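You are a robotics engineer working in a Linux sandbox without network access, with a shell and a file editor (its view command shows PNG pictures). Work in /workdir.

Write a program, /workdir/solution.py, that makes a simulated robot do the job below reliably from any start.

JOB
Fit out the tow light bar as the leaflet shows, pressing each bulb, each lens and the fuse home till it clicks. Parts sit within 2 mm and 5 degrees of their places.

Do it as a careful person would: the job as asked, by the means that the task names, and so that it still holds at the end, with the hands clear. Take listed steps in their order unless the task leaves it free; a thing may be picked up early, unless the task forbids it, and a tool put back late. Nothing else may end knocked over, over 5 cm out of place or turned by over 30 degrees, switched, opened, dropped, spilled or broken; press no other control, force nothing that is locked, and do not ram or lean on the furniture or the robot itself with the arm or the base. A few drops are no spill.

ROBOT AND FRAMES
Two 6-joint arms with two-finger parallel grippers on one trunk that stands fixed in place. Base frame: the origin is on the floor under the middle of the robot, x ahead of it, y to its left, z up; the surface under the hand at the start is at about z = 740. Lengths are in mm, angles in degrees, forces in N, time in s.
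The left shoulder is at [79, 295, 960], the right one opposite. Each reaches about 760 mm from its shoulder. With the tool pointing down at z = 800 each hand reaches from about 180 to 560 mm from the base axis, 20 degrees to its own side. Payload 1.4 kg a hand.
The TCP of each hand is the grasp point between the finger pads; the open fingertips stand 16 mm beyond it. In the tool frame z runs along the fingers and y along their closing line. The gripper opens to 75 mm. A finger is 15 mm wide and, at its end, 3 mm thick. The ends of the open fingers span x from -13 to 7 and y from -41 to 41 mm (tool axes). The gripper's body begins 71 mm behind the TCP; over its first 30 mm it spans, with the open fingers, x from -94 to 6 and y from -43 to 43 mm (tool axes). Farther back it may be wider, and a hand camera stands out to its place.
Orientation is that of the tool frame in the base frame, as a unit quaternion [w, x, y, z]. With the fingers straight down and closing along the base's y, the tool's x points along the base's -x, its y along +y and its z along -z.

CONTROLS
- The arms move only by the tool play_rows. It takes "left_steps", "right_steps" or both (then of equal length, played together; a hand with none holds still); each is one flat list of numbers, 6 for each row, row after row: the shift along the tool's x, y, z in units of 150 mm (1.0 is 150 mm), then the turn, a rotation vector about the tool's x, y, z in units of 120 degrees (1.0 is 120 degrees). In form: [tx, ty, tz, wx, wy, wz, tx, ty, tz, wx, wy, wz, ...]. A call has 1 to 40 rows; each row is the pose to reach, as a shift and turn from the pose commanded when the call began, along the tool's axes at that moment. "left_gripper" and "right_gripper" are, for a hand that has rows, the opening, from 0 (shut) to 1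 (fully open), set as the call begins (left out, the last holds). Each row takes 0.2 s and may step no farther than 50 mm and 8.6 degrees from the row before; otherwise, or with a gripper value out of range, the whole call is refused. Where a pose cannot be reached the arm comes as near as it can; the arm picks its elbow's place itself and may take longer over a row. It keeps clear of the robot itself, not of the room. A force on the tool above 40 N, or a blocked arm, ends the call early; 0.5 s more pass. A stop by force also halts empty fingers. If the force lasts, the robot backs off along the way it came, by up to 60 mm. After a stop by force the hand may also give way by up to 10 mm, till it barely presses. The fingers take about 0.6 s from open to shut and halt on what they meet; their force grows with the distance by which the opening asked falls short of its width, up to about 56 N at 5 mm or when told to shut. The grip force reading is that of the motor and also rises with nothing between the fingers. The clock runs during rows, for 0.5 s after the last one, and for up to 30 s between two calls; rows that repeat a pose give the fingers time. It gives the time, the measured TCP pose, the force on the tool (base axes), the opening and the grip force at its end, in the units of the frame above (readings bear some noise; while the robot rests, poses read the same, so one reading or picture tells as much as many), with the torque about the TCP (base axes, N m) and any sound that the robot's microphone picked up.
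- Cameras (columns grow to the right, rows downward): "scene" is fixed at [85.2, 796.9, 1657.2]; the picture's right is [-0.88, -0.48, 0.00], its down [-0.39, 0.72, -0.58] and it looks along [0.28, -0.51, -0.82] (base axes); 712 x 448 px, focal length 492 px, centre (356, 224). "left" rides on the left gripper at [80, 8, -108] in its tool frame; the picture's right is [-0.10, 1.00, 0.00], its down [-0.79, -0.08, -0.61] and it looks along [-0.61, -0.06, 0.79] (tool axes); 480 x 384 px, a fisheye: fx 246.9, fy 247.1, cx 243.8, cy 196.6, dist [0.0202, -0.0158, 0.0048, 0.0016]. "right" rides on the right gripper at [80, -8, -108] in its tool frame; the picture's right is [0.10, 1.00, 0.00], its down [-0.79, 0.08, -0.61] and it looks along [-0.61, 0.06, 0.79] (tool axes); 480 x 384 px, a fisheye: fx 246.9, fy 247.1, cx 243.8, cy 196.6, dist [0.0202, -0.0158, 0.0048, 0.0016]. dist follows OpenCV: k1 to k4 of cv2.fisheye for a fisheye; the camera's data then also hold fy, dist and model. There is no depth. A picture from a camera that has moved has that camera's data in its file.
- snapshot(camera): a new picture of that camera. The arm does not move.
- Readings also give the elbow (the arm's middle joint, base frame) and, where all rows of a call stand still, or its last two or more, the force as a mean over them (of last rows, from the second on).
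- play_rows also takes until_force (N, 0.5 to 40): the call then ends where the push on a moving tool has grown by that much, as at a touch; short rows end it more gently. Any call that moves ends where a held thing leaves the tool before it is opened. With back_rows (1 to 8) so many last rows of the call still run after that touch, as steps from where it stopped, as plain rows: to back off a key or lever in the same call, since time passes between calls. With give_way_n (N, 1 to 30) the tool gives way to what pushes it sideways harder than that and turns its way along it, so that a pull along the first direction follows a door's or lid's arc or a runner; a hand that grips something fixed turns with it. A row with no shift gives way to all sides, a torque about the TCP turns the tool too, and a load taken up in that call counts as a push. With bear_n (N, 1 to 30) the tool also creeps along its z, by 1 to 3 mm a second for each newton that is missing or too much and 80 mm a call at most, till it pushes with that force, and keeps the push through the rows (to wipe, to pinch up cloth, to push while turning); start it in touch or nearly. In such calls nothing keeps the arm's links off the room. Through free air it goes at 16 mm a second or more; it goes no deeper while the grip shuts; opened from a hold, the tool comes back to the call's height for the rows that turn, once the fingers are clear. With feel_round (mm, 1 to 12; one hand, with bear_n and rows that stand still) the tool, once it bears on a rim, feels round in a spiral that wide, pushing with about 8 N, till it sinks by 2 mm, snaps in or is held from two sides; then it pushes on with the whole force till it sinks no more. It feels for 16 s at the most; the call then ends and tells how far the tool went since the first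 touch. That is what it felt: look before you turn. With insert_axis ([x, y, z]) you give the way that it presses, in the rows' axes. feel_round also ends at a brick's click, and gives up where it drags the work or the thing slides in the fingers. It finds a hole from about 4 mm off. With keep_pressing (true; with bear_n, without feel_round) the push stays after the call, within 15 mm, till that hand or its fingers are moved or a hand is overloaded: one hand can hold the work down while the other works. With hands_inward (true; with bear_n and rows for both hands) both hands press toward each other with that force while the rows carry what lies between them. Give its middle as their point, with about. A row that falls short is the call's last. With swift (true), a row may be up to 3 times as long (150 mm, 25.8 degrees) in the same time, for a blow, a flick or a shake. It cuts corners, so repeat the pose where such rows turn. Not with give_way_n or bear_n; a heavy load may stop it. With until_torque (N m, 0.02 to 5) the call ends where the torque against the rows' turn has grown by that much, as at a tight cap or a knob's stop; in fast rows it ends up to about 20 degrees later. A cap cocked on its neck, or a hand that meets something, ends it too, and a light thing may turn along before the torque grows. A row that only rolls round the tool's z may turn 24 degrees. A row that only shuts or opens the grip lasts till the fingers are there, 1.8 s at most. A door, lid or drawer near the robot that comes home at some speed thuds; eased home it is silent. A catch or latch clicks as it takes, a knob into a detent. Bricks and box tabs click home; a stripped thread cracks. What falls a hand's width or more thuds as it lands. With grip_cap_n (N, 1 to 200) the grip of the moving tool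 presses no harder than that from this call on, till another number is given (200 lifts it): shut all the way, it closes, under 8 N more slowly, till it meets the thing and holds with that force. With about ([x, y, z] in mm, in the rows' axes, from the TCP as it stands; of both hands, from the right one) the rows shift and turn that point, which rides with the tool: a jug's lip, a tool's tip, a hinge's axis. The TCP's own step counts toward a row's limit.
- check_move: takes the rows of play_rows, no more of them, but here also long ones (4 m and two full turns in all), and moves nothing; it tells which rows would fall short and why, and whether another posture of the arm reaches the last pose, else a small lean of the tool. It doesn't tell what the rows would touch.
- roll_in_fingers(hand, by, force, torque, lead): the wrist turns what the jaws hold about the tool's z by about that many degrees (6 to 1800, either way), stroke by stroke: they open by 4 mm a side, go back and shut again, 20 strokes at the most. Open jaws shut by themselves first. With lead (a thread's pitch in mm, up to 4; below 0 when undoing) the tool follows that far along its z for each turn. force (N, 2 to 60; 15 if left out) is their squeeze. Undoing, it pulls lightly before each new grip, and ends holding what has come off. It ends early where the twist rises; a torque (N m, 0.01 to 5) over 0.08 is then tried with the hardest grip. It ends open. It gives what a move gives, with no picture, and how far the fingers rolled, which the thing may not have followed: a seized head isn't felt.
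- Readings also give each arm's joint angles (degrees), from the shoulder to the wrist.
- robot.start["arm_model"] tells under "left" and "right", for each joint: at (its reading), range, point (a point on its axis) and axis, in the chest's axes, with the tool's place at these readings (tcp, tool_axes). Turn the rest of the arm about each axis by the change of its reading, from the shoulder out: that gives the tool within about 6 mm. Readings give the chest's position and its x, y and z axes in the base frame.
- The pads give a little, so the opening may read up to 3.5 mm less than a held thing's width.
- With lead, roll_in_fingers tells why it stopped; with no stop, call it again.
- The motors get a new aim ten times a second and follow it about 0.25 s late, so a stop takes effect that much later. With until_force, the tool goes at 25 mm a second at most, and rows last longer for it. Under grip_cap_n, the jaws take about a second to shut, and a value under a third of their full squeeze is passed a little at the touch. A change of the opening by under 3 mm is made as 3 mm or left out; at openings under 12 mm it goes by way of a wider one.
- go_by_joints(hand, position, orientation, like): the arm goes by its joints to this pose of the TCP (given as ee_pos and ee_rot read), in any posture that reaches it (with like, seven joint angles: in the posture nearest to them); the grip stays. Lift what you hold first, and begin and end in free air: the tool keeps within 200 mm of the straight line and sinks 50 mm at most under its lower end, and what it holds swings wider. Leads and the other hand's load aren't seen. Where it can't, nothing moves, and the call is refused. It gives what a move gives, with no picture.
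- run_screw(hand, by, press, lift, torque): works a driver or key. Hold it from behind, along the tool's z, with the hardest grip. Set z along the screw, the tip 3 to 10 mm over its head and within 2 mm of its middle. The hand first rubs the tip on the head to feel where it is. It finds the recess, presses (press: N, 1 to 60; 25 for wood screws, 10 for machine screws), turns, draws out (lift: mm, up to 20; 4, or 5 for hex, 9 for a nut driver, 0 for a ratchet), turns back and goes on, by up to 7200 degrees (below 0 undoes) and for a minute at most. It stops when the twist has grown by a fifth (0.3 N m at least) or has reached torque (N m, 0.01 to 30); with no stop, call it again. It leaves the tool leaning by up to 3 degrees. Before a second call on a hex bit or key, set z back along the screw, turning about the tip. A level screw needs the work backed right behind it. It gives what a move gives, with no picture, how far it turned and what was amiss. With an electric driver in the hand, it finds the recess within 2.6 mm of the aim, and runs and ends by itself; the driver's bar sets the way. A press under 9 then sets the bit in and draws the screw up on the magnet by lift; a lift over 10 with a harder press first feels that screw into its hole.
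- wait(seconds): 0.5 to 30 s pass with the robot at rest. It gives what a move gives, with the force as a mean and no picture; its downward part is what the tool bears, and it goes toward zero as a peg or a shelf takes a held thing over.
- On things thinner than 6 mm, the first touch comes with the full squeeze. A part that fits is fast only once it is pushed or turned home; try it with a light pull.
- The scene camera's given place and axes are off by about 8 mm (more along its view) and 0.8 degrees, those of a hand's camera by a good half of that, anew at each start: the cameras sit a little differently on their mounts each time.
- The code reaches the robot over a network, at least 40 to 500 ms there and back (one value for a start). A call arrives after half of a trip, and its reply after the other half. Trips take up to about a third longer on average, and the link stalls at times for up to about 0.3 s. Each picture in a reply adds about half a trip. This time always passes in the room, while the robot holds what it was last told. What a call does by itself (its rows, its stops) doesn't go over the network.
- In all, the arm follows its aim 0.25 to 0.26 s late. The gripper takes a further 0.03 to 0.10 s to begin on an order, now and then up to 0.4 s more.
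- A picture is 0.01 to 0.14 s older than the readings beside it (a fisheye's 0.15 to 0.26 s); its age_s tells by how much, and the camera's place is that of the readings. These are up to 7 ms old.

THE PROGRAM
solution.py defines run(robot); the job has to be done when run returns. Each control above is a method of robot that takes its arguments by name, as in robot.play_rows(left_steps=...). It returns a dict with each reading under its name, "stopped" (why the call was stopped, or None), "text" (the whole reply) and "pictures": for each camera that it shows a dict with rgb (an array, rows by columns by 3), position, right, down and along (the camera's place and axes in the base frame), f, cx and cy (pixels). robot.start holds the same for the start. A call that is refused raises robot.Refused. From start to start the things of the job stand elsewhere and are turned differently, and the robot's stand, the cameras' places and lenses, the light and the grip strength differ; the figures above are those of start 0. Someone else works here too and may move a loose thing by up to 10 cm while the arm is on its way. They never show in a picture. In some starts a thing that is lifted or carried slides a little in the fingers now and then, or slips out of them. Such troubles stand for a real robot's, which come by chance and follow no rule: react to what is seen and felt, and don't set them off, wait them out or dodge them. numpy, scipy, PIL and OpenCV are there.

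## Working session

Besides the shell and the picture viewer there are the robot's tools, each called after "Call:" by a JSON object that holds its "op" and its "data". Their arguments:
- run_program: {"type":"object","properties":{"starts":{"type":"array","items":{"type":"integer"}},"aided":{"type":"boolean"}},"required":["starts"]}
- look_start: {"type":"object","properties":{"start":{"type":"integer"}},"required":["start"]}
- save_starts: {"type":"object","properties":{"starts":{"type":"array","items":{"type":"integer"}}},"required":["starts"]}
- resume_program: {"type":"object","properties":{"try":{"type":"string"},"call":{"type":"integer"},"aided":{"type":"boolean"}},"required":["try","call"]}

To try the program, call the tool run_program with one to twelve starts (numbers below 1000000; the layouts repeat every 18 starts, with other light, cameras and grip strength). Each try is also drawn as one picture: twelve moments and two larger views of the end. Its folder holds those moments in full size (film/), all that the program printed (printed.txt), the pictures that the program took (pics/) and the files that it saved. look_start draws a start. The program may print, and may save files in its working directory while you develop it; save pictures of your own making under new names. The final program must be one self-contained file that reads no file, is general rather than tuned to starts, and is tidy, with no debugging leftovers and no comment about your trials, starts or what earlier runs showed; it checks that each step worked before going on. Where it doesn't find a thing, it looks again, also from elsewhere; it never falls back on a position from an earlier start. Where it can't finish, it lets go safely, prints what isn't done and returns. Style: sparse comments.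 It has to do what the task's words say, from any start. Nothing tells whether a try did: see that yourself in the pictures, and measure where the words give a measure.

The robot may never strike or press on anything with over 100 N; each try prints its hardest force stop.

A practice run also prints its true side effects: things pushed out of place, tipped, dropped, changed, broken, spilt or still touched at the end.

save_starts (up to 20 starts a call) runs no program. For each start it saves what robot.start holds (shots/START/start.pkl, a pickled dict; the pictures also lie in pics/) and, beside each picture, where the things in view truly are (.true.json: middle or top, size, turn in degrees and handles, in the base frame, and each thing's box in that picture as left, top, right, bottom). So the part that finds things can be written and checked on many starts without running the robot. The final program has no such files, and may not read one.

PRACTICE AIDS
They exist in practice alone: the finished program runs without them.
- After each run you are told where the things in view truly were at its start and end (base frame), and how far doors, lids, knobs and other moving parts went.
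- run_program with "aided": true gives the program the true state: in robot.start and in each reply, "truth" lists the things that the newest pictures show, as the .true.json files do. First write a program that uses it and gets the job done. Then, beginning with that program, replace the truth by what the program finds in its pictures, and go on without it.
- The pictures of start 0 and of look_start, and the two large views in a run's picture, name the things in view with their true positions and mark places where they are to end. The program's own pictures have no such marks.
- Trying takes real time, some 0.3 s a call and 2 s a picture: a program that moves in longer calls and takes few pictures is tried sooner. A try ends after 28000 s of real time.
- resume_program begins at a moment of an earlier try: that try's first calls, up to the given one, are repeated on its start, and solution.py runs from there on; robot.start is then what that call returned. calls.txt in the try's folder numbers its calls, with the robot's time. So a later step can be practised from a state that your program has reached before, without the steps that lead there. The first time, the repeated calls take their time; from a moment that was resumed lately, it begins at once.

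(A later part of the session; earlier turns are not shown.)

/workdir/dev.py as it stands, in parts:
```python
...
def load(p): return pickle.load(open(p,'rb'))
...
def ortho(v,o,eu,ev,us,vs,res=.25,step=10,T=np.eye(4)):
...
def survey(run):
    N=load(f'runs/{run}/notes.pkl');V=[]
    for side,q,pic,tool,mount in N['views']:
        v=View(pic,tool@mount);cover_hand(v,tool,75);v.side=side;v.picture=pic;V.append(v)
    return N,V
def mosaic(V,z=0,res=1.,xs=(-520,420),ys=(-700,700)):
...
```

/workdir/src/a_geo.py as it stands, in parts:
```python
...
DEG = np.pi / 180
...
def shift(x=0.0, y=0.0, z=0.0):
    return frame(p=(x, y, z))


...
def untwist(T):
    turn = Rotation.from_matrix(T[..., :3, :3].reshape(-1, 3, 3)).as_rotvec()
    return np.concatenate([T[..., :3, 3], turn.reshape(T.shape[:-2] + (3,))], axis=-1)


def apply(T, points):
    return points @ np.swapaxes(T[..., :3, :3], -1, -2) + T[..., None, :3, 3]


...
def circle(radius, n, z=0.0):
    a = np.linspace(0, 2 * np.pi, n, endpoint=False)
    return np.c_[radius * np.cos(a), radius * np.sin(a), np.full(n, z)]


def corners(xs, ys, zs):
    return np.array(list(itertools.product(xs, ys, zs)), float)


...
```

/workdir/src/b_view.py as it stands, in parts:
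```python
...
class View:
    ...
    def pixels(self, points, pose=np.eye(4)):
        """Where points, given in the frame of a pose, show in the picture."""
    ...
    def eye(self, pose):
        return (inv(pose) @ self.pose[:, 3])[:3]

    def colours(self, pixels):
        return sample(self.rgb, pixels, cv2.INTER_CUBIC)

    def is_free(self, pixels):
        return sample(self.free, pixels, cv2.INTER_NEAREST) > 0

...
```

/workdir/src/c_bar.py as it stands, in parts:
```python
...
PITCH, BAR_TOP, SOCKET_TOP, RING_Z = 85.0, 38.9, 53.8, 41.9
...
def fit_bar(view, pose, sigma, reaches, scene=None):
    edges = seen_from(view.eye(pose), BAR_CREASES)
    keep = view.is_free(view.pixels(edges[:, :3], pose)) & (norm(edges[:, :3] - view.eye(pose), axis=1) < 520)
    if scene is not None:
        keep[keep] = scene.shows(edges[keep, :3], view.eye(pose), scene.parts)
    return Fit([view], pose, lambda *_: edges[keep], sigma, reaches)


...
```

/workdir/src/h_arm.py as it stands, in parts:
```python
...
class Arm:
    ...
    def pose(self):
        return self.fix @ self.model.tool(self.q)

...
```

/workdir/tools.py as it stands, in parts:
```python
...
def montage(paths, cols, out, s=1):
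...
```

Call:
{"op": "run_program", "data": {"starts": [1,2,4,5,6,7,8,9,10], "aided": true}}

```text
start 1: the program ran to its end; ended at 150 s after 66 calls; force stops 0; side effects: none; picture: runs/015_start1/film.png
truly, at the start (base frame, mm): reflector cup middle [231.0, 609.0, 748.0], turned -102.0 degrees; reflector cup middle [440.0, 565.0, 748.0], turned 28.0 degrees; reflector cup middle [314.0, 64.0, 748.0], turned -89.0 degrees; reflector cup middle [462.0, 664.0, 748.0], turned 46.0 degrees; reflector cup middle [475.0, 18.0, 748.0], turned -54.0 degrees; push-in bulb middle [523.0, 586.0, 751.0], turned -21.0 degrees; amber beehive lens middle [629.0, -106.0, 768.0], turned -108.0 degrees; push-in bulb middle [567.0, 256.0, 751.0], turned -90.0 degrees; red beehive lens middle [324.0, 478.0, 768.0], turned 1.0 degrees; push-in bulb middle [389.0, 88.0, 751.0], turned -158.0 degrees; white beehive lens middle [508.0, -137.0, 768.0], turned 68.0 degrees; push-in bulb middle [325.0, 204.0, 751.0], turned -174.0 degrees; red beehive lens middle [259.0, 222.0, 768.0], turned -5.0 degrees; push-in bulb middle [322.0, 294.0, 751.0], turned -109.0 degrees; amber beehive lens middle [589.0, 564.0, 768.0], turned 31.0 degrees; green fuse middle [554.0, -18.0, 744.0], turned -27.0 degrees
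truly, at the end (base frame, mm): reflector cup middle [231.0, 609.0, 748.0], turned -102.0 degrees; reflector cup middle [440.0, 565.0, 748.0], turned 28.0 degrees; reflector cup middle [314.0, 64.0, 748.0], turned -89.0 degrees; reflector cup middle [462.0, 664.0, 748.0], turned 46.0 degrees; reflector cup middle [475.0, 18.0, 748.0], turned -54.0 degrees; push-in bulb middle [523.0, 586.0, 751.0], turned -21.0 degrees; red beehive lens middle [324.0, 478.0, 768.0], turned 1.0 degrees; push-in bulb middle [389.0, 88.0, 751.0], turned -158.0 degrees; white beehive lens middle [508.0, -137.0, 768.0], turned 68.0 degrees; push-in bulb middle [325.0, 204.0, 751.0], turned -174.0 degrees; red beehive lens middle [259.0, 222.0, 768.0], turned -5.0 degrees; push-in bulb middle [322.0, 294.0, 751.0], turned -109.0 degrees; amber beehive lens middle [589.0, 564.0, 768.0], turned 31.0 degrees; card box left lid wing middle [333.0, -814.0, 741.0], turned to 0.0 degrees (shut 90.0, open 0.0); card box lid flap middle [445.0, -715.0, 741.0], turned to 0.0 degrees (shut 90.0, open 0.0); bulb block middle [393.0, 313.0, 749.0], turned -90.0 degrees
truly, parts that move: card box left lid wing turns from 90 (shut) to 0 (open) degrees: 0 at the start, 0 to 0 on the way, 0 at the end; card box lid flap turns from 90 (shut) to 0 (open) degrees: 0 at the start, 0 to 0 on the way, 0 at the end
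True True 24 views; t 150.0

start 2: the program ran to its end; ended at 128 s after 62 calls; force stops 0; side effects: none; picture: runs/015_start2/film.png
truly, at the start (base frame, mm): reflector cup middle [302.0, 140.0, 748.0], turned 113.0 degrees; reflector cup middle [323.0, 393.0, 748.0], turned 40.0 degrees; reflector cup middle [285.0, -217.0, 748.0], turned -139.0 degrees; reflector cup middle [632.0, 475.0, 748.0], turned -122.0 degrees; reflector cup middle [380.0, -300.0, 748.0], turned 81.0 degrees; push-in bulb middle [400.0, 16.0, 751.0], turned -119.0 degrees; amber beehive lens middle [482.0, -462.0, 768.0], turned -180.0 degrees; push-in bulb middle [343.0, 6.0, 751.0], turned 122.0 degrees; red beehive lens middle [606.0, 338.0, 768.0], turned -179.0 degrees; push-in bulb middle [299.0, -128.0, 751.0], turned -115.0 degrees; white beehive lens middle [385.0, -211.0, 768.0], turned -81.0 degrees; push-in bulb middle [289.0, -365.0, 751.0], turned -135.0 degrees; red beehive lens middle [636.0, -304.0, 768.0], turned -59.0 degrees; push-in bulb middle [567.0, -5.0, 751.0], turned -26.0 degrees; amber beehive lens middle [274.0, 217.0, 768.0], turned -7.0 degrees; green fuse middle [594.0, -128.0, 744.0], turned 129.0 degrees
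truly, at the end (base frame, mm): reflector cup middle [323.0, 393.0, 748.0], turned 40.0 degrees; reflector cup middle [285.0, -217.0, 748.0], turned -139.0 degrees; reflector cup middle [632.0, 475.0, 748.0], turned -122.0 degrees; reflector cup middle [380.0, -300.0, 748.0], turned 81.0 degrees; amber beehive lens middle [482.0, -462.0, 768.0], turned -180.0 degrees; red beehive lens middle [606.0, 338.0, 768.0], turned -179.0 degrees; push-in bulb middle [289.0, -365.0, 751.0], turned -135.0 degrees; red beehive lens middle [636.0, -304.0, 768.0], turned -59.0 degrees; push-in bulb middle [567.0, -5.0, 751.0], turned -26.0 degrees; green fuse middle [594.0, -128.0, 744.0], turned 129.0 degrees
True True 23 views; t 127.8

start 4: the program ran to its end; ended at 128 s after 61 calls; force stops 0; side effects: none; picture: runs/015_start4/film.png
truly, at the start (base frame, mm): reflector cup middle [590.0, 261.0, 748.0], turned 26.0 degrees; reflector cup middle [226.0, 335.0, 748.0], turned -3.0 degrees; reflector cup middle [559.0, -602.0, 748.0], turned -105.0 degrees; reflector cup middle [505.0, 261.0, 748.0], turned 133.0 degrees; reflector cup middle [618.0, -343.0, 748.0], turned 136.0 degrees; push-in bulb middle [357.0, 296.0, 751.0], turned -51.0 degrees; amber beehive lens middle [482.0, -383.0, 768.0], turned -11.0 degrees; push-in bulb middle [427.0, 123.0, 751.0], turned -97.0 degrees; red beehive lens middle [284.0, -149.0, 768.0], turned -130.0 degrees; push-in bulb middle [344.0, 136.0, 751.0], turned 93.0 degrees; white beehive lens middle [282.0, -264.0, 768.0], turned 21.0 degrees; push-in bulb middle [434.0, -131.0, 751.0], turned 93.0 degrees; red beehive lens middle [411.0, -304.0, 768.0], turned -80.0 degrees; push-in bulb middle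 [444.0, -69.0, 751.0], turned -95.0 degrees; amber beehive lens middle [341.0, 224.0, 768.0], turned 148.0 degrees; green fuse middle [296.0, -363.0, 744.0], turned -29.0 degrees
truly, at the end (base frame, mm): reflector cup middle [590.0, 261.0, 748.0], turned 26.0 degrees; reflector cup middle [226.0, 335.0, 748.0], turned -3.0 degrees; reflector cup middle [559.0, -602.0, 748.0], turned -105.0 degrees; reflector cup middle [505.0, 261.0, 748.0], turned 133.0 degrees; reflector cup middle [618.0, -343.0, 748.0], turned 136.0 degrees; push-in bulb middle [357.0, 296.0, 751.0], turned -51.0 degrees; amber beehive lens middle [482.0, -383.0, 768.0], turned -11.0 degrees; push-in bulb middle [427.0, 123.0, 751.0], turned -97.0 degrees; red beehive lens middle [284.0, -149.0, 768.0], turned -130.0 degrees; push-in bulb middle [344.0, 136.0, 751.0], turned 93.0 degrees; white beehive lens middle [282.0, -264.0, 768.0], turned 21.0 degrees; push-in bulb middle [434.0, -131.0, 751.0], turned 93.0 degrees; red beehive lens middle [411.0, -304.0, 768.0], turned -80.0 degrees; push-in bulb middle [444.0, -69.0, 751.0], turned -95.0 degrees; amber beehive lens middle [341.0, 224.0, 768.0], turned 148.0 degrees; green fuse middle [296.0, -363.0, 744.0], turned -29.0 degrees
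True True 23 views; t 128.0

start 5: the program ran to its end; ended at 152 s after 59 calls; force stops 0; side effects: none; picture: runs/015_start5/film.png
truly, at the start (base frame, mm): reflector cup middle [301.0, 120.0, 748.0], turned -136.0 degrees; reflector cup middle [250.0, 298.0, 748.0], turned 86.0 degrees; reflector cup middle [319.0, -305.0, 748.0], turned 146.0 degrees; reflector cup middle [626.0, 257.0, 748.0], turned 90.0 degrees; reflector cup middle [323.0, -214.0, 748.0], turned 75.0 degrees; push-in bulb middle [258.0, 202.0, 751.0], turned 50.0 degrees; amber beehive lens middle [417.0, -480.0, 768.0], turned -15.0 degrees; push-in bulb middle [422.0, 118.0, 751.0], turned -74.0 degrees; red beehive lens middle [306.0, -115.0, 768.0], turned -8.0 degrees; push-in bulb middle [442.0, -332.0, 751.0], turned 121.0 degrees; white beehive lens middle [396.0, -401.0, 768.0], turned -9.0 degrees; push-in bulb middle [563.0, -134.0, 751.0], turned -108.0 degrees; red beehive lens middle [576.0, -431.0, 768.0], turned 80.0 degrees; push-in bulb middle [436.0, 43.0, 751.0], turned 113.0 degrees; amber beehive lens middle [452.0, 352.0, 768.0], turned -156.0 degrees; green fuse middle [586.0, -201.0, 744.0], turned -1.0 degrees
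truly, at the end (base frame, mm): reflector cup middle [301.0, 120.0, 748.0], turned -136.0 degrees; reflector cup middle [250.0, 298.0, 748.0], turned 86.0 degrees; reflector cup middle [319.0, -305.0, 748.0], turned 146.0 degrees; reflector cup middle [626.0, 257.0, 748.0], turned 90.0 degrees; reflector cup middle [323.0, -214.0, 748.0], turned 75.0 degrees; push-in bulb middle [258.0, 202.0, 751.0], turned 50.0 degrees; amber beehive lens middle [417.0, -480.0, 768.0], turned -15.0 degrees; push-in bulb middle [422.0, 118.0, 751.0], turned -74.0 degrees; red beehive lens middle [306.0, -115.0, 768.0], turned -8.0 degrees; push-in bulb middle [442.0, -332.0, 751.0], turned 121.0 degrees; white beehive lens middle [396.0, -401.0, 768.0], turned -9.0 degrees; push-in bulb middle [563.0, -134.0, 751.0], turned -108.0 degrees; red beehive lens middle [576.0, -431.0, 768.0], turned 80.0 degrees; push-in bulb middle [436.0, 43.0, 751.0], turned 113.0 degrees; amber beehive lens middle [452.0, 352.0, 768.0], turned -156.0 degrees; green fuse middle [586.0, -201.0, 744.0], turned -1.0 degrees
True True 23 views; t 151.4

start 6: the program ran to its end; ended at 136 s after 61 calls; force stops 0; side effects: none; picture: runs/015_start6/film.png
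truly, at the start (base frame, mm): reflector cup middle [314.0, 269.0, 748.0], turned -140.0 degrees; reflector cup middle [602.0, 434.0, 748.0], turned 167.0 degrees; reflector cup middle [563.0, -367.0, 748.0], turned -9.0 degrees; reflector cup middle [464.0, 410.0, 748.0], turned 28.0 degrees; reflector cup middle [626.0, -280.0, 748.0], turned -21.0 degrees; push-in bulb middle [307.0, 50.0, 751.0], turned 121.0 degrees; amber beehive lens middle [342.0, -186.0, 768.0], turned 171.0 degrees; push-in bulb middle [353.0, 84.0, 751.0], turned 178.0 degrees; red beehive lens middle [523.0, 259.0, 768.0], turned 21.0 degrees; push-in bulb middle [313.0, -31.0, 751.0], turned 47.0 degrees; white beehive lens middle [299.0, -272.0, 768.0], turned 162.0 degrees; push-in bulb middle [302.0, 203.0, 751.0], turned 117.0 degrees; red beehive lens middle [657.0, -456.0, 768.0], turned -63.0 degrees; push-in bulb middle [629.0, -1.0, 751.0], turned 33.0 degrees; amber beehive lens middle [614.0, 246.0, 768.0], turned -67.0 degrees; green fuse middle [367.0, -90.0, 744.0], turned 140.0 degrees
truly, at the end (base frame, mm): reflector cup middle [314.0, 269.0, 748.0], turned -140.0 degrees; reflector cup middle [602.0, 434.0, 748.0], turned 167.0 degrees; reflector cup middle [563.0, -367.0, 748.0], turned -9.0 degrees; reflector cup middle [464.0, 410.0, 748.0], turned 28.0 degrees; reflector cup middle [626.0, -280.0, 748.0], turned -21.0 degrees; push-in bulb middle [307.0, 50.0, 751.0], turned 121.0 degrees; amber beehive lens middle [342.0, -186.0, 768.0], turned 171.0 degrees; push-in bulb middle [353.0, 84.0, 751.0], turned 178.0 degrees; red beehive lens middle [523.0, 259.0, 768.0], turned 21.0 degrees; push-in bulb middle [313.0, -31.0, 751.0], turned 47.0 degrees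; white beehive lens middle [299.0, -272.0, 768.0], turned 162.0 degrees; push-in bulb middle [302.0, 203.0, 751.0], turned 117.0 degrees; red beehive lens middle [657.0, -456.0, 768.0], turned -63.0 degrees; push-in bulb middle [629.0, -1.0, 751.0], turned 33.0 degrees; amber beehive lens middle [614.0, 246.0, 768.0], turned -67.0 degrees; green fuse middle [367.0, -90.0, 744.0], turned 140.0 degrees
True True 22 views; t 136.1

start 7: the program ran to its end; ended at 192 s after 74 calls; force stops 0; side effects: none; picture: runs/015_start7/film.png
truly, at the start (base frame, mm): reflector cup middle [588.0, 252.0, 748.0], turned -57.0 degrees; reflector cup middle [335.0, 139.0, 748.0], turned 87.0 degrees; reflector cup middle [273.0, -473.0, 748.0], turned -152.0 degrees; reflector cup middle [292.0, 320.0, 748.0], turned -57.0 degrees; reflector cup middle [444.0, -447.0, 748.0], turned 87.0 degrees; push-in bulb middle [354.0, -75.0, 751.0], turned 104.0 degrees; amber beehive lens middle [243.0, -346.0, 768.0], turned 68.0 degrees; push-in bulb middle [250.0, 26.0, 751.0], turned -59.0 degrees; red beehive lens middle [578.0, 40.0, 768.0], turned 125.0 degrees; push-in bulb middle [267.0, -129.0, 751.0], turned -148.0 degrees; white beehive lens middle [351.0, -407.0, 768.0], turned 96.0 degrees; push-in bulb middle [259.0, -69.0, 751.0], turned -52.0 degrees; red beehive lens middle [606.0, -413.0, 768.0], turned -37.0 degrees; push-in bulb middle [407.0, -249.0, 751.0], turned 120.0 degrees; amber beehive lens middle [415.0, 203.0, 768.0], turned 152.0 degrees; green fuse middle [314.0, 25.0, 744.0], turned -13.0 degrees
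truly, at the end (base frame, mm): reflector cup middle [588.0, 252.0, 748.0], turned -57.0 degrees; reflector cup middle [335.0, 139.0, 748.0], turned 87.0 degrees; reflector cup middle [273.0, -473.0, 748.0], turned -152.0 degrees; reflector cup middle [292.0, 320.0, 748.0], turned -57.0 degrees; reflector cup middle [444.0, -447.0, 748.0], turned 87.0 degrees; push-in bulb middle [354.0, -75.0, 751.0], turned 104.0 degrees; amber beehive lens middle [243.0, -346.0, 768.0], turned 68.0 degrees; push-in bulb middle [250.0, 26.0, 751.0], turned -59.0 degrees; red beehive lens middle [578.0, 40.0, 768.0], turned 125.0 degrees; push-in bulb middle [267.0, -129.0, 751.0], turned -148.0 degrees; white beehive lens middle [351.0, -407.0, 768.0], turned 96.0 degrees; push-in bulb middle [259.0, -69.0, 751.0], turned -52.0 degrees; red beehive lens middle [606.0, -413.0, 768.0], turned -37.0 degrees; push-in bulb middle [407.0, -249.0, 751.0], turned 120.0 degrees; amber beehive lens middle [415.0, 203.0, 768.0], turned 152.0 degrees; green fuse middle [314.0, 25.0, 744.0], turned -13.0 degrees
True True 26 views; t 191.7

start 8: the program ran to its end; ended at 134 s after 56 calls; force stops 0; side effects: none; picture: runs/015_start8/film.png
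truly, at the start (base frame, mm): reflector cup middle [612.0, 418.0, 748.0], turned -75.0 degrees; reflector cup middle [389.0, 368.0, 748.0], turned -67.0 degrees; reflector cup middle [687.0, -168.0, 748.0], turned -158.0 degrees; reflector cup middle [624.0, 570.0, 748.0], turned -71.0 degrees; reflector cup middle [532.0, -360.0, 748.0], turned -35.0 degrees; push-in bulb middle [622.0, 106.0, 751.0], turned 66.0 degrees; amber beehive lens middle [423.0, -336.0, 768.0], turned -1.0 degrees; push-in bulb middle [485.0, 33.0, 751.0], turned 115.0 degrees; red beehive lens middle [467.0, 345.0, 768.0], turned -88.0 degrees; push-in bulb middle [363.0, 52.0, 751.0], turned 146.0 degrees; white beehive lens middle [376.0, -190.0, 768.0], turned -66.0 degrees; push-in bulb middle [640.0, 309.0, 751.0], turned 34.0 degrees; red beehive lens middle [340.0, 197.0, 768.0], turned -72.0 degrees; push-in bulb middle [519.0, -225.0, 751.0], turned -142.0 degrees; amber beehive lens middle [371.0, 522.0, 768.0], turned 93.0 degrees; green fuse middle [336.0, -21.0, 744.0], turned -74.0 degrees
truly, at the end (base frame, mm): reflector cup middle [612.0, 418.0, 748.0], turned -75.0 degrees; reflector cup middle [389.0, 368.0, 748.0], turned -67.0 degrees; reflector cup middle [687.0, -168.0, 748.0], turned -158.0 degrees; reflector cup middle [624.0, 570.0, 748.0], turned -71.0 degrees; reflector cup middle [532.0, -360.0, 748.0], turned -35.0 degrees; push-in bulb middle [622.0, 106.0, 751.0], turned 66.0 degrees; amber beehive lens middle [423.0, -336.0, 768.0], turned -1.0 degrees; push-in bulb middle [485.0, 33.0, 751.0], turned 115.0 degrees; red beehive lens middle [467.0, 345.0, 768.0], turned -88.0 degrees; push-in bulb middle [363.0, 52.0, 751.0], turned 146.0 degrees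; white beehive lens middle [376.0, -190.0, 768.0], turned -66.0 degrees; push-in bulb middle [640.0, 309.0, 751.0], turned 34.0 degrees; red beehive lens middle [340.0, 197.0, 768.0], turned -72.0 degrees; push-in bulb middle [519.0, -225.0, 751.0], turned -142.0 degrees; amber beehive lens middle [371.0, 522.0, 768.0], turned 93.0 degrees; green fuse middle [336.0, -21.0, 744.0], turned -74.0 degrees
True True 22 views; t 134.2

start 9: the program ran to its end; ended at 114 s after 55 calls; force stops 0; side effects: none; picture: runs/015_start9/film.png
truly, at the start (base frame, mm): reflector cup middle [336.0, 501.0, 748.0], turned 96.0 degrees; reflector cup middle [398.0, 377.0, 748.0], turned 148.0 degrees; reflector cup middle [503.0, -269.0, 748.0], turned 52.0 degrees; reflector cup middle [623.0, 543.0, 748.0], turned 37.0 degrees; reflector cup middle [685.0, -355.0, 748.0], turned 7.0 degrees; push-in bulb middle [492.0, 44.0, 751.0], turned -48.0 degrees; amber beehive lens middle [267.0, -218.0, 768.0], turned 85.0 degrees; push-in bulb middle [392.0, 133.0, 751.0], turned 25.0 degrees; red beehive lens middle [612.0, 395.0, 768.0], turned 24.0 degrees; push-in bulb middle [398.0, 269.0, 751.0], turned -176.0 degrees; white beehive lens middle [398.0, -306.0, 768.0], turned 163.0 degrees; push-in bulb middle [349.0, -167.0, 751.0], turned 135.0 degrees; red beehive lens middle [455.0, -181.0, 768.0], turned 8.0 degrees; push-in bulb middle [602.0, -242.0, 751.0], turned 13.0 degrees; amber beehive lens middle [292.0, 199.0, 768.0], turned -144.0 degrees; green fuse middle [331.0, -49.0, 744.0], turned -61.0 degrees
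truly, at the end (base frame, mm): reflector cup middle [336.0, 501.0, 748.0], turned 96.0 degrees; reflector cup middle [398.0, 377.0, 748.0], turned 148.0 degrees; reflector cup middle [503.0, -269.0, 748.0], turned 52.0 degrees; reflector cup middle [623.0, 543.0, 748.0], turned 37.0 degrees; reflector cup middle [685.0, -355.0, 748.0], turned 7.0 degrees; push-in bulb middle [492.0, 44.0, 751.0], turned -48.0 degrees; amber beehive lens middle [267.0, -218.0, 768.0], turned 85.0 degrees; push-in bulb middle [392.0, 133.0, 751.0], turned 25.0 degrees; red beehive lens middle [612.0, 395.0, 768.0], turned 24.0 degrees; push-in bulb middle [398.0, 269.0, 751.0], turned -176.0 degrees; white beehive lens middle [398.0, -306.0, 768.0], turned 163.0 degrees; push-in bulb middle [349.0, -167.0, 751.0], turned 135.0 degrees; red beehive lens middle [455.0, -181.0, 768.0], turned 8.0 degrees; push-in bulb middle [602.0, -242.0, 751.0], turned 13.0 degrees
True True 21 views; t 114.0

start 10: the program ran to its end; ended at 123 s after 59 calls; force stops 0; side effects: none; picture: runs/015_start10/film.png
truly, at the start (base frame, mm): reflector cup middle [663.0, 480.0, 748.0], turned -118.0 degrees; reflector cup middle [517.0, 601.0, 748.0], turned 6.0 degrees; reflector cup middle [427.0, -243.0, 748.0], turned -81.0 degrees; reflector cup middle [286.0, 483.0, 748.0], turned -115.0 degrees; reflector cup middle [685.0, -177.0, 748.0], turned 137.0 degrees; push-in bulb middle [435.0, 451.0, 751.0], turned -57.0 degrees; amber beehive lens middle [589.0, -313.0, 768.0], turned 42.0 degrees; push-in bulb middle [311.0, 59.0, 751.0], turned -152.0 degrees; red beehive lens middle [312.0, 226.0, 768.0], turned -61.0 degrees; push-in bulb middle [392.0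, -154.0, 751.0], turned -170.0 degrees; white beehive lens middle [308.0, -242.0, 768.0], turned -101.0 degrees; push-in bulb middle [243.0, 102.0, 751.0], turned 123.0 degrees; red beehive lens middle [488.0, -175.0, 768.0], turned -178.0 degrees; push-in bulb middle [383.0, 361.0, 751.0], turned -87.0 degrees; amber beehive lens middle [526.0, 404.0, 768.0], turned -122.0 degrees; green fuse middle [299.0, -63.0, 744.0], turned 150.0 degrees
truly, at the end (base frame, mm): reflector cup middle [663.0, 480.0, 748.0], turned -118.0 degrees; reflector cup middle [517.0, 601.0, 748.0], turned 6.0 degrees; reflector cup middle [427.0, -243.0, 748.0], turned -81.0 degrees; reflector cup middle [286.0, 483.0, 748.0], turned -115.0 degrees; push-in bulb middle [435.0, 451.0, 751.0], turned -57.0 degrees; amber beehive lens middle [589.0, -313.0, 768.0], turned 42.0 degrees; push-in bulb middle [311.0, 59.0, 751.0], turned -152.0 degrees; red beehive lens middle [312.0, 226.0, 768.0], turned -61.0 degrees; push-in bulb middle [392.0, -154.0, 751.0], turned -170.0 degrees; white beehive lens middle [308.0, -242.0, 768.0], turned -101.0 degrees; push-in bulb middle [243.0, 102.0, 751.0], turned 123.0 degrees; push-in bulb middle [383.0, 361.0, 751.0], turned -87.0 degrees; amber beehive lens middle [526.0, 404.0, 768.0], turned -122.0 degrees; green fuse middle [299.0, -63.0, 744.0], turned 150.0 degrees
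True True 23 views; t 123.0
```

```bash
cd /workdir; cat >> dev.py <<'E'
def true_parts(run,N):
    S=load(f'runs/{run}/calls.pkl')[0];out=[]
    for t in S['truth']:
        k={'reflector':'cup','push-in':'bulb','amber':'amber lens','red':'red lens','white':'white lens','green':'fuse'}.get(t['name'].split()[0])
        if k: out.append((k,apply(N['base'],np.array([t['centre']]))[0],t['yaw'],t['tilt']))
    return out
RUNS=sorted([p.split('/')[-2] for p in glob.glob('/workdir/runs/01[4-6]_*/notes.pkl')],key=lambda r:int(r.split('start')[1]))
E
python - <<'E'
from dev import *
ims=[]
for r in RUNS:
    N,V=survey(r);print(r,inv(N['base'])[:3,3],untwist(N['base'])[3:]/DEG,' '.join(f"{f[0][0]}{f[2]}:{f[3]:.2f}" for f in N['fits'] if f[2]>30) if 'fits' in N else '')
    if r!='014_start0':
        im=mosaic(V,res=2.2)
        for k,p,y,t in true_parts(r,N): cv2.circle(im,(int((700-p[1])/2.2),int((420-p[0])/2.2)),2,(255,0,255),-1)
        ims.append(im)
montage(ims,3,'v/a.png')
E
```

```text
014_start0 [553.18 188.42 739.58] [ 0.   -0.43  0.02] 
015_start1 [496.81 341.79 746.39] [ 0.15  0.16 -0.02] l307:0.65 l229:0.68 l248:0.61 l140:0.62 l95:0.64 l164:0.60 l40:0.68 l93:0.69 l155:0.69 r203:0.74 r173:0.81 r36:0.80 r64:0.85 r171:0.72 r241:0.80 r123:0.80 r65:0.73 r223:0.78
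015_start2 [508.4   34.86 746.29] [ 0.21 -0.25 -0.32] l196:0.70 l166:0.76 l232:0.79 l331:0.67 l401:0.81 l151:0.67 l63:0.74 l226:0.83 r368:0.80 r126:0.79 r174:0.73 r332:0.70 r329:0.66 r200:0.78
015_start4 [501.97 -67.91 741.34] [ 0.32 -0.48  0.06] l88:0.55 l105:0.49 l207:0.62 l256:0.59 l200:0.67 l51:0.53 l276:0.64 l182:0.68 r168:0.74 r166:0.78 r121:0.68 r263:0.70 r280:0.76 r323:0.78
015_start5 [485.2  -65.67 736.25] [-0.31 -0.93  0.08] l112:0.73 l344:0.71 l149:0.72 l209:0.77 l228:0.70 l271:0.71 l109:0.71 l190:0.78 r261:0.71 r81:0.72 r202:0.62 r320:0.64 r220:0.65 r107:0.58 r88:0.62
015_start6 [552.58 -23.46 741.08] [ 0.1  -0.41  0.92] l152:0.67 l184:0.64 l356:0.71 l43:0.61 l203:0.69 l130:0.70 l309:0.78 l62:0.73 r129:0.61 r90:0.70 r190:0.63 r220:0.60 r196:0.66 r232:0.63
015_start7 [497.1   46.72 739.39] [ 1.38 -0.97  0.7 ] l141:0.46 l192:0.61 l114:0.71 l34:0.09 l37:0.12 r341:0.77 r134:0.78 r189:0.74 r328:0.75 r172:0.84 r223:0.80
015_start8 [555.78 136.11 738.25] [ 0.05 -0.67 -0.04] l240:0.73 l136:0.69 l110:0.63 l148:0.65 l294:0.62 l361:0.79 l49:0.71 l159:0.79 l140:0.83 l90:0.91 r265:0.70 r112:0.69 r146:0.76 r175:0.74 r216:0.77 r291:0.77 r55:0.98
015_start9 [539.44  83.83 743.1 ] [ 0.33 -0.5   0.33] l200:0.71 l153:0.62 l337:0.69 l138:0.80 l135:0.77 l186:0.81 l57:0.70 l165:0.76 r264:0.68 r151:0.64 r192:0.79 r124:0.57 r218:0.66 r256:0.75
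015_start10 [513.31 122.75 740.07] [ 0.35 -0.57  1.08] l214:0.55 l76:0.35 l213:0.60 l100:0.64 l173:0.59 l74:0.57 l238:0.58 l201:0.59 l107:0.57 r259:0.69 r113:0.74 r179:0.78 r374:0.78 r277:0.71 r219:0.75 r52:0.79
```

View /workdir/v/a.png

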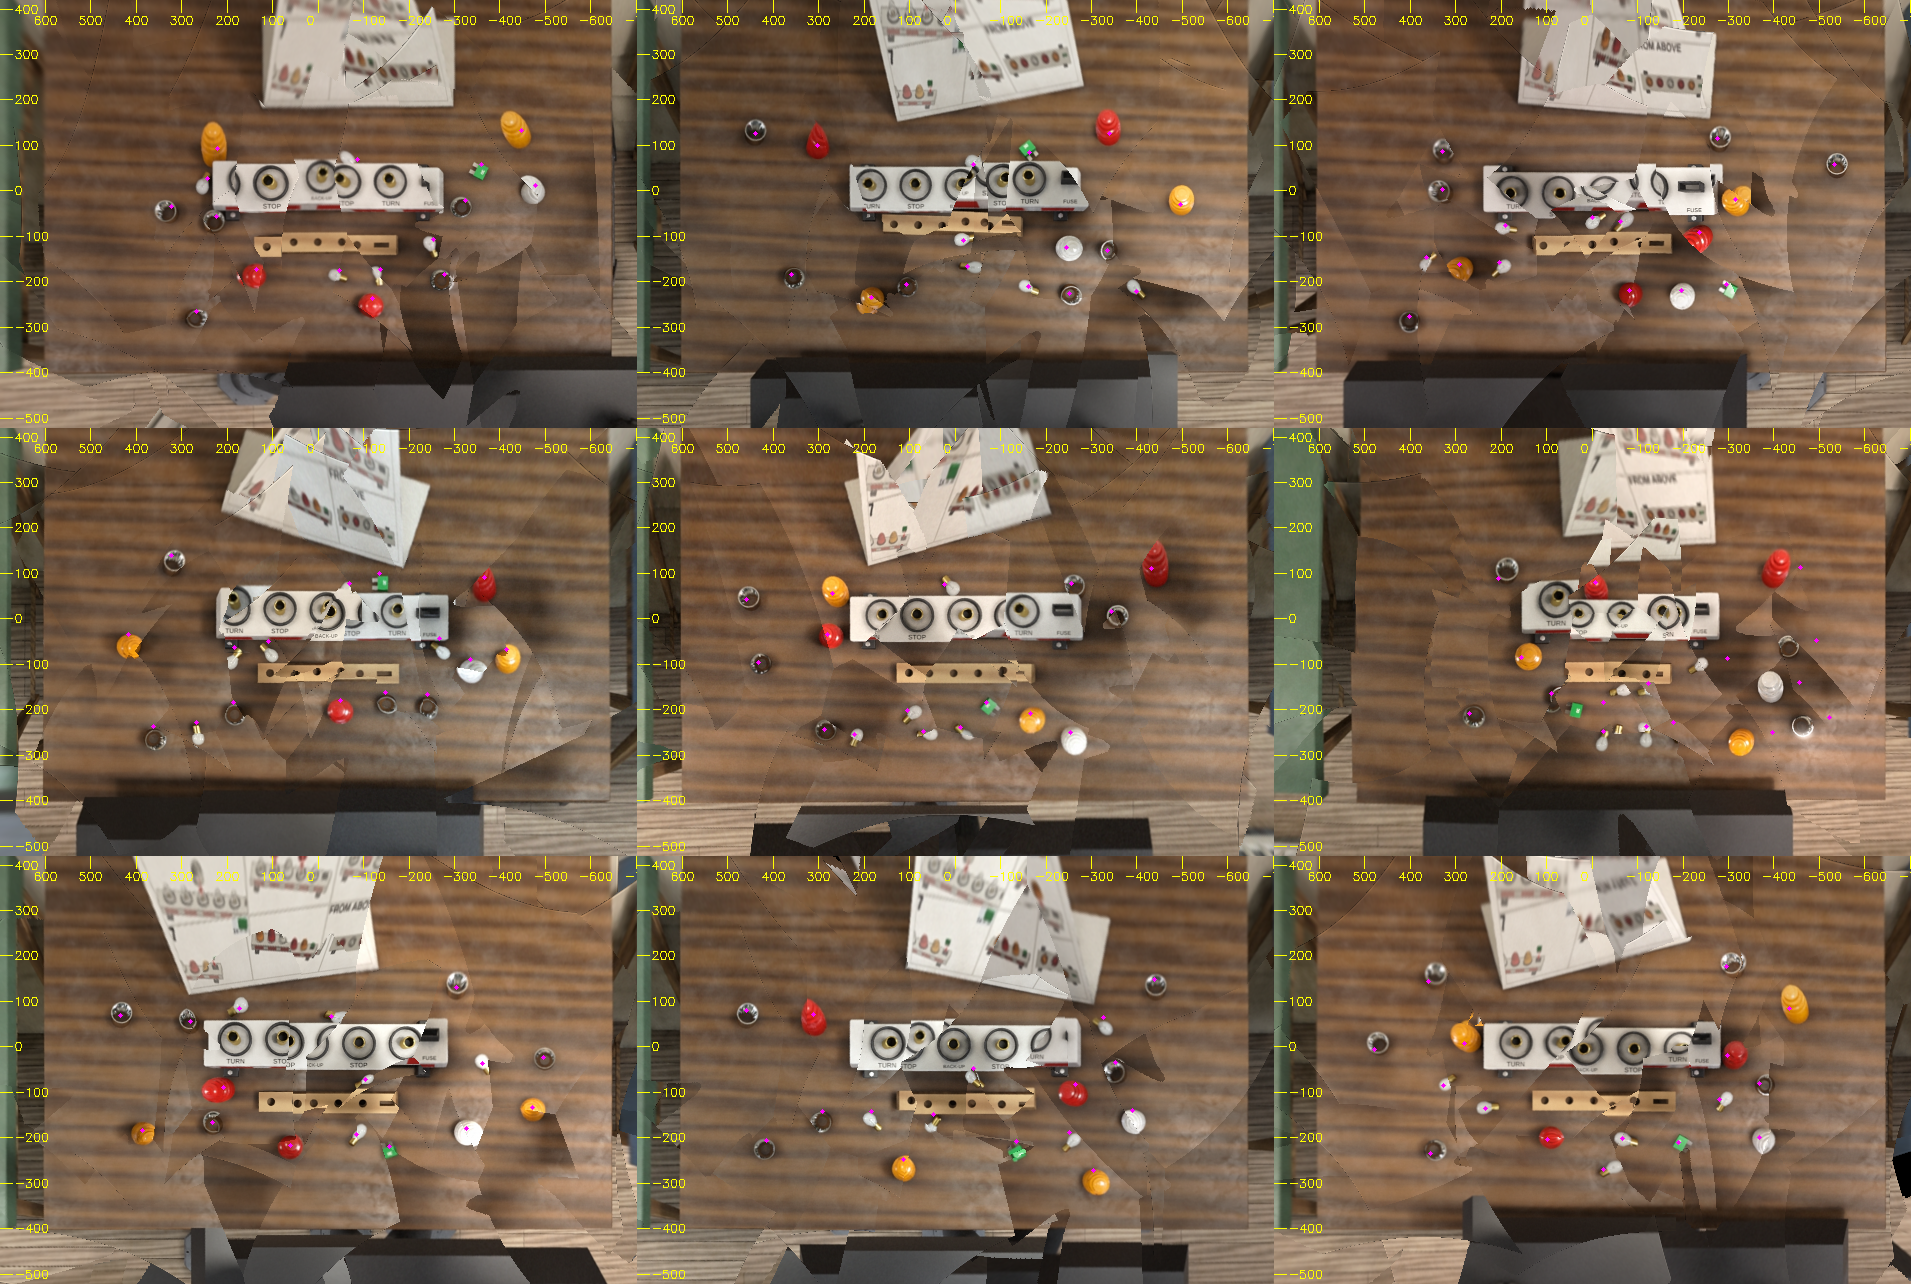

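```bash
cd /workdir; cat > t11.py <<'E'
from dev import *
sig=[10,10,10,.05,.05,.05]
for r in RUNS:
    N,V=survey(r);out=[]
    for v in V:
        fs=[fit_bar(v,shift(y=k*PITCH),sig,(8,5,3,2,1.5)) for k in (-1,0,1)]
        if max(f.hits for f in fs)<80: continue
        o=max(fs[::2],key=lambda f:f.hits)
        out.append(f"{v.side[0]}{fs[1].hits}:{fs[1].share:.2f}/{o.hits/max(fs[1].hits,1):.2f}")
    print(r[4:],' '.join(out))
E
python t11.py
```

```text
start0 l222:0.55/0.76 l101:0.55/0.91 l224:0.65/0.87 l246:0.59/0.84 l258:0.54/0.74 l141:0.59/0.87 l80:0.53/0.97 l216:0.62/0.95 r258:0.70/0.88 r193:0.83/0.77 r197:0.64/0.86 r165:0.74/0.85 r329:0.70/0.74 r231:0.78/0.84
start1 l309:0.66/0.65 l233:0.69/0.89 l256:0.63/0.77 l135:0.61/0.73 l91:0.61/0.98 l168:0.61/0.86 l84:0.62/0.82 l155:0.68/0.94 r201:0.74/0.75 r174:0.82/0.82 r170:0.72/0.82 r247:0.82/0.84 r128:0.83/0.64 r222:0.77/0.93
start2 l199:0.70/0.83 l171:0.78/0.81 l228:0.78/0.96 l329:0.67/0.65 l408:0.82/0.66 l146:0.65/0.90 l227:0.83/0.85 r354:0.77/0.77 r121:0.76/0.80 r170:0.71/0.86 r330:0.70/0.70 r325:0.65/0.68 r197:0.76/0.84
start4 l85:0.53/0.95 l105:0.49/0.80 l200:0.60/0.95 l256:0.60/0.76 l191:0.64/0.92 l276:0.64/0.81 l175:0.65/0.97 r171:0.75/0.88 r166:0.78/0.80 r120:0.68/0.89 r259:0.69/0.87 r279:0.76/0.83 r331:0.80/0.78
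start5 l110:0.72/0.86 l350:0.72/0.75 l145:0.70/0.88 l218:0.77/0.92 l236:0.72/0.92 l270:0.70/0.85 l107:0.70/0.90 l185:0.76/1.01 r263:0.72/0.89 r196:0.61/0.85 r322:0.65/0.70 r222:0.66/0.88 r105:0.57/0.64 r95:0.67/0.81
start6 l157:0.69/0.91 l190:0.66/0.97 l358:0.72/0.70 l214:0.72/0.97 l130:0.70/0.92 l305:0.76/0.73 r128:0.61/0.93 r92:0.72/0.63 r193:0.63/0.88 r233:0.64/0.81 r188:0.63/0.88 r229:0.62/0.77
start7 l140:0.48/0.95 r336:0.75/0.74 r130:0.75/0.77 r189:0.75/0.96 r337:0.77/0.79 r172:0.84/0.85 r218:0.78/0.89
start8 l242:0.73/0.90 l123:0.62/0.85 l104:0.59/0.96 l151:0.68/1.00 l298:0.62/0.68 l357:0.79/0.73 l158:0.79/0.72 l142:0.84/0.96 l89:0.90/0.81 r265:0.70/0.80 r115:0.70/0.86 r149:0.75/0.71 r175:0.75/0.85 r215:0.77/0.76 r287:0.76/0.79
start9 l188:0.68/0.90 l147:0.60/0.97 l343:0.71/0.71 l139:0.81/0.93 l129:0.74/1.01 l189:0.82/0.92 l158:0.74/0.84 r270:0.70/0.86 r161:0.68/0.83 r193:0.79/0.84 r125:0.58/1.05 r218:0.66/0.89 r248:0.73/0.87
start10 l209:0.54/0.81 l209:0.59/1.00 l94:0.60/0.80 l174:0.59/0.90 l230:0.57/0.92 l189:0.55/0.86 l98:0.52/0.85 r278:0.75/0.78 r107:0.71/0.84 r172:0.75/0.95 r366:0.76/0.69 r266:0.68/0.86 r215:0.74/0.84
```

```bash
cd /workdir; python - <<'E'
from dev import *
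allv=[]
for r in RUNS:
    if 'start7' in r: continue
    N,V=survey(r);allv+=V
ims=[]
for c in ((-60,195),(-60,-235),(50,195),(50,-235)):
    p=np.r_[c,10.]
    ok=[v for v in allv if v.is_free(v.pixels(p+corners((-15,15),(-20,20),(0,)))).all() and (v.pose[0,3]-c[0])*np.sign(c[0])>-12]
    ok.sort(key=lambda v:norm(v.pose[:3,3]-p))
    for v in ok[:4]:
        f=fit_bar(v,np.eye(4),[3,3,3,.01,.01,.01],(4,3,2,1.5))
        im=ortho(v,(0,0,10),(0,1,0),(1,0,0),(c[1]-45,c[1]+45),(c[0]-35,c[0]+35),T=f.pose);cv2.putText(im,str((v.pose[:3,3]-p).round()),(60,270),0,.5,(0,255,0));ims.append(im)
montage(ims,4,'v/a.png')
E
```

```text
(no output)
```

View /workdir/v/a.png

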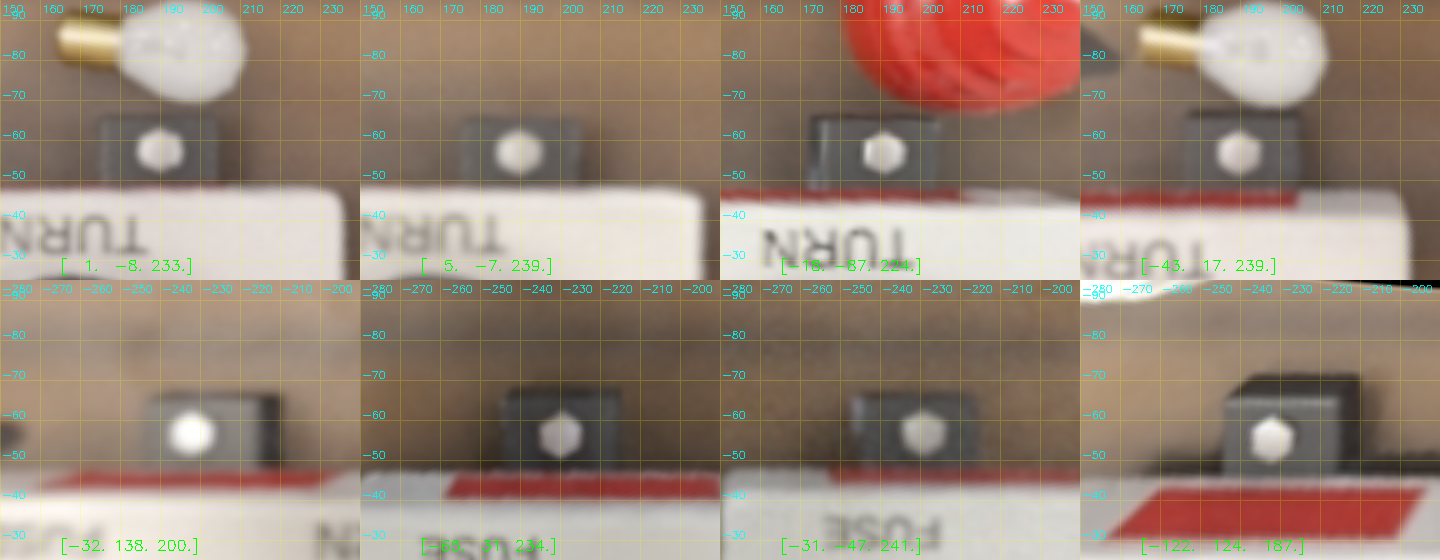

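```bash
cd /workdir; cat > t12.py <<'E'
from dev import *
crops={k:[] for k in ('cup','bulb','fuse','white lens')};rng=np.random.default_rng(0)
for r in RUNS:
    if 'start7' in r: continue
    N,V=survey(r);T=true_parts(r,N)
    for k,p,y,t in T:
        if k not in crops: continue
        for v in V:
            d=v.pose[:3,3]-p
            if norm(d)<420 and d[2]/norm(d)>.6 and v.is_free(v.pixels(p+circle(30,8))).all():
                g=np.stack(np.broadcast_arrays(p[0]+np.arange(45,-45,-1.)[:,None],p[1]+np.arange(45,-45,-1.),14),-1)
                crops[k].append(v.colours(v.pixels(g)).clip(0,255).astype(np.uint8)[...,::-1].copy())
ims=[]
for k,n in (('cup',80),('bulb',32),('fuse',16),('white lens',16)):
    c=crops[k];print(k,len(c));ims+=[c[i] for i in rng.permutation(len(c))[:n]]
montage(ims,16,'v/a.png')
E
python t12.py
```

```text
cup 138
bulb 196
fuse 30
white lens 28
```

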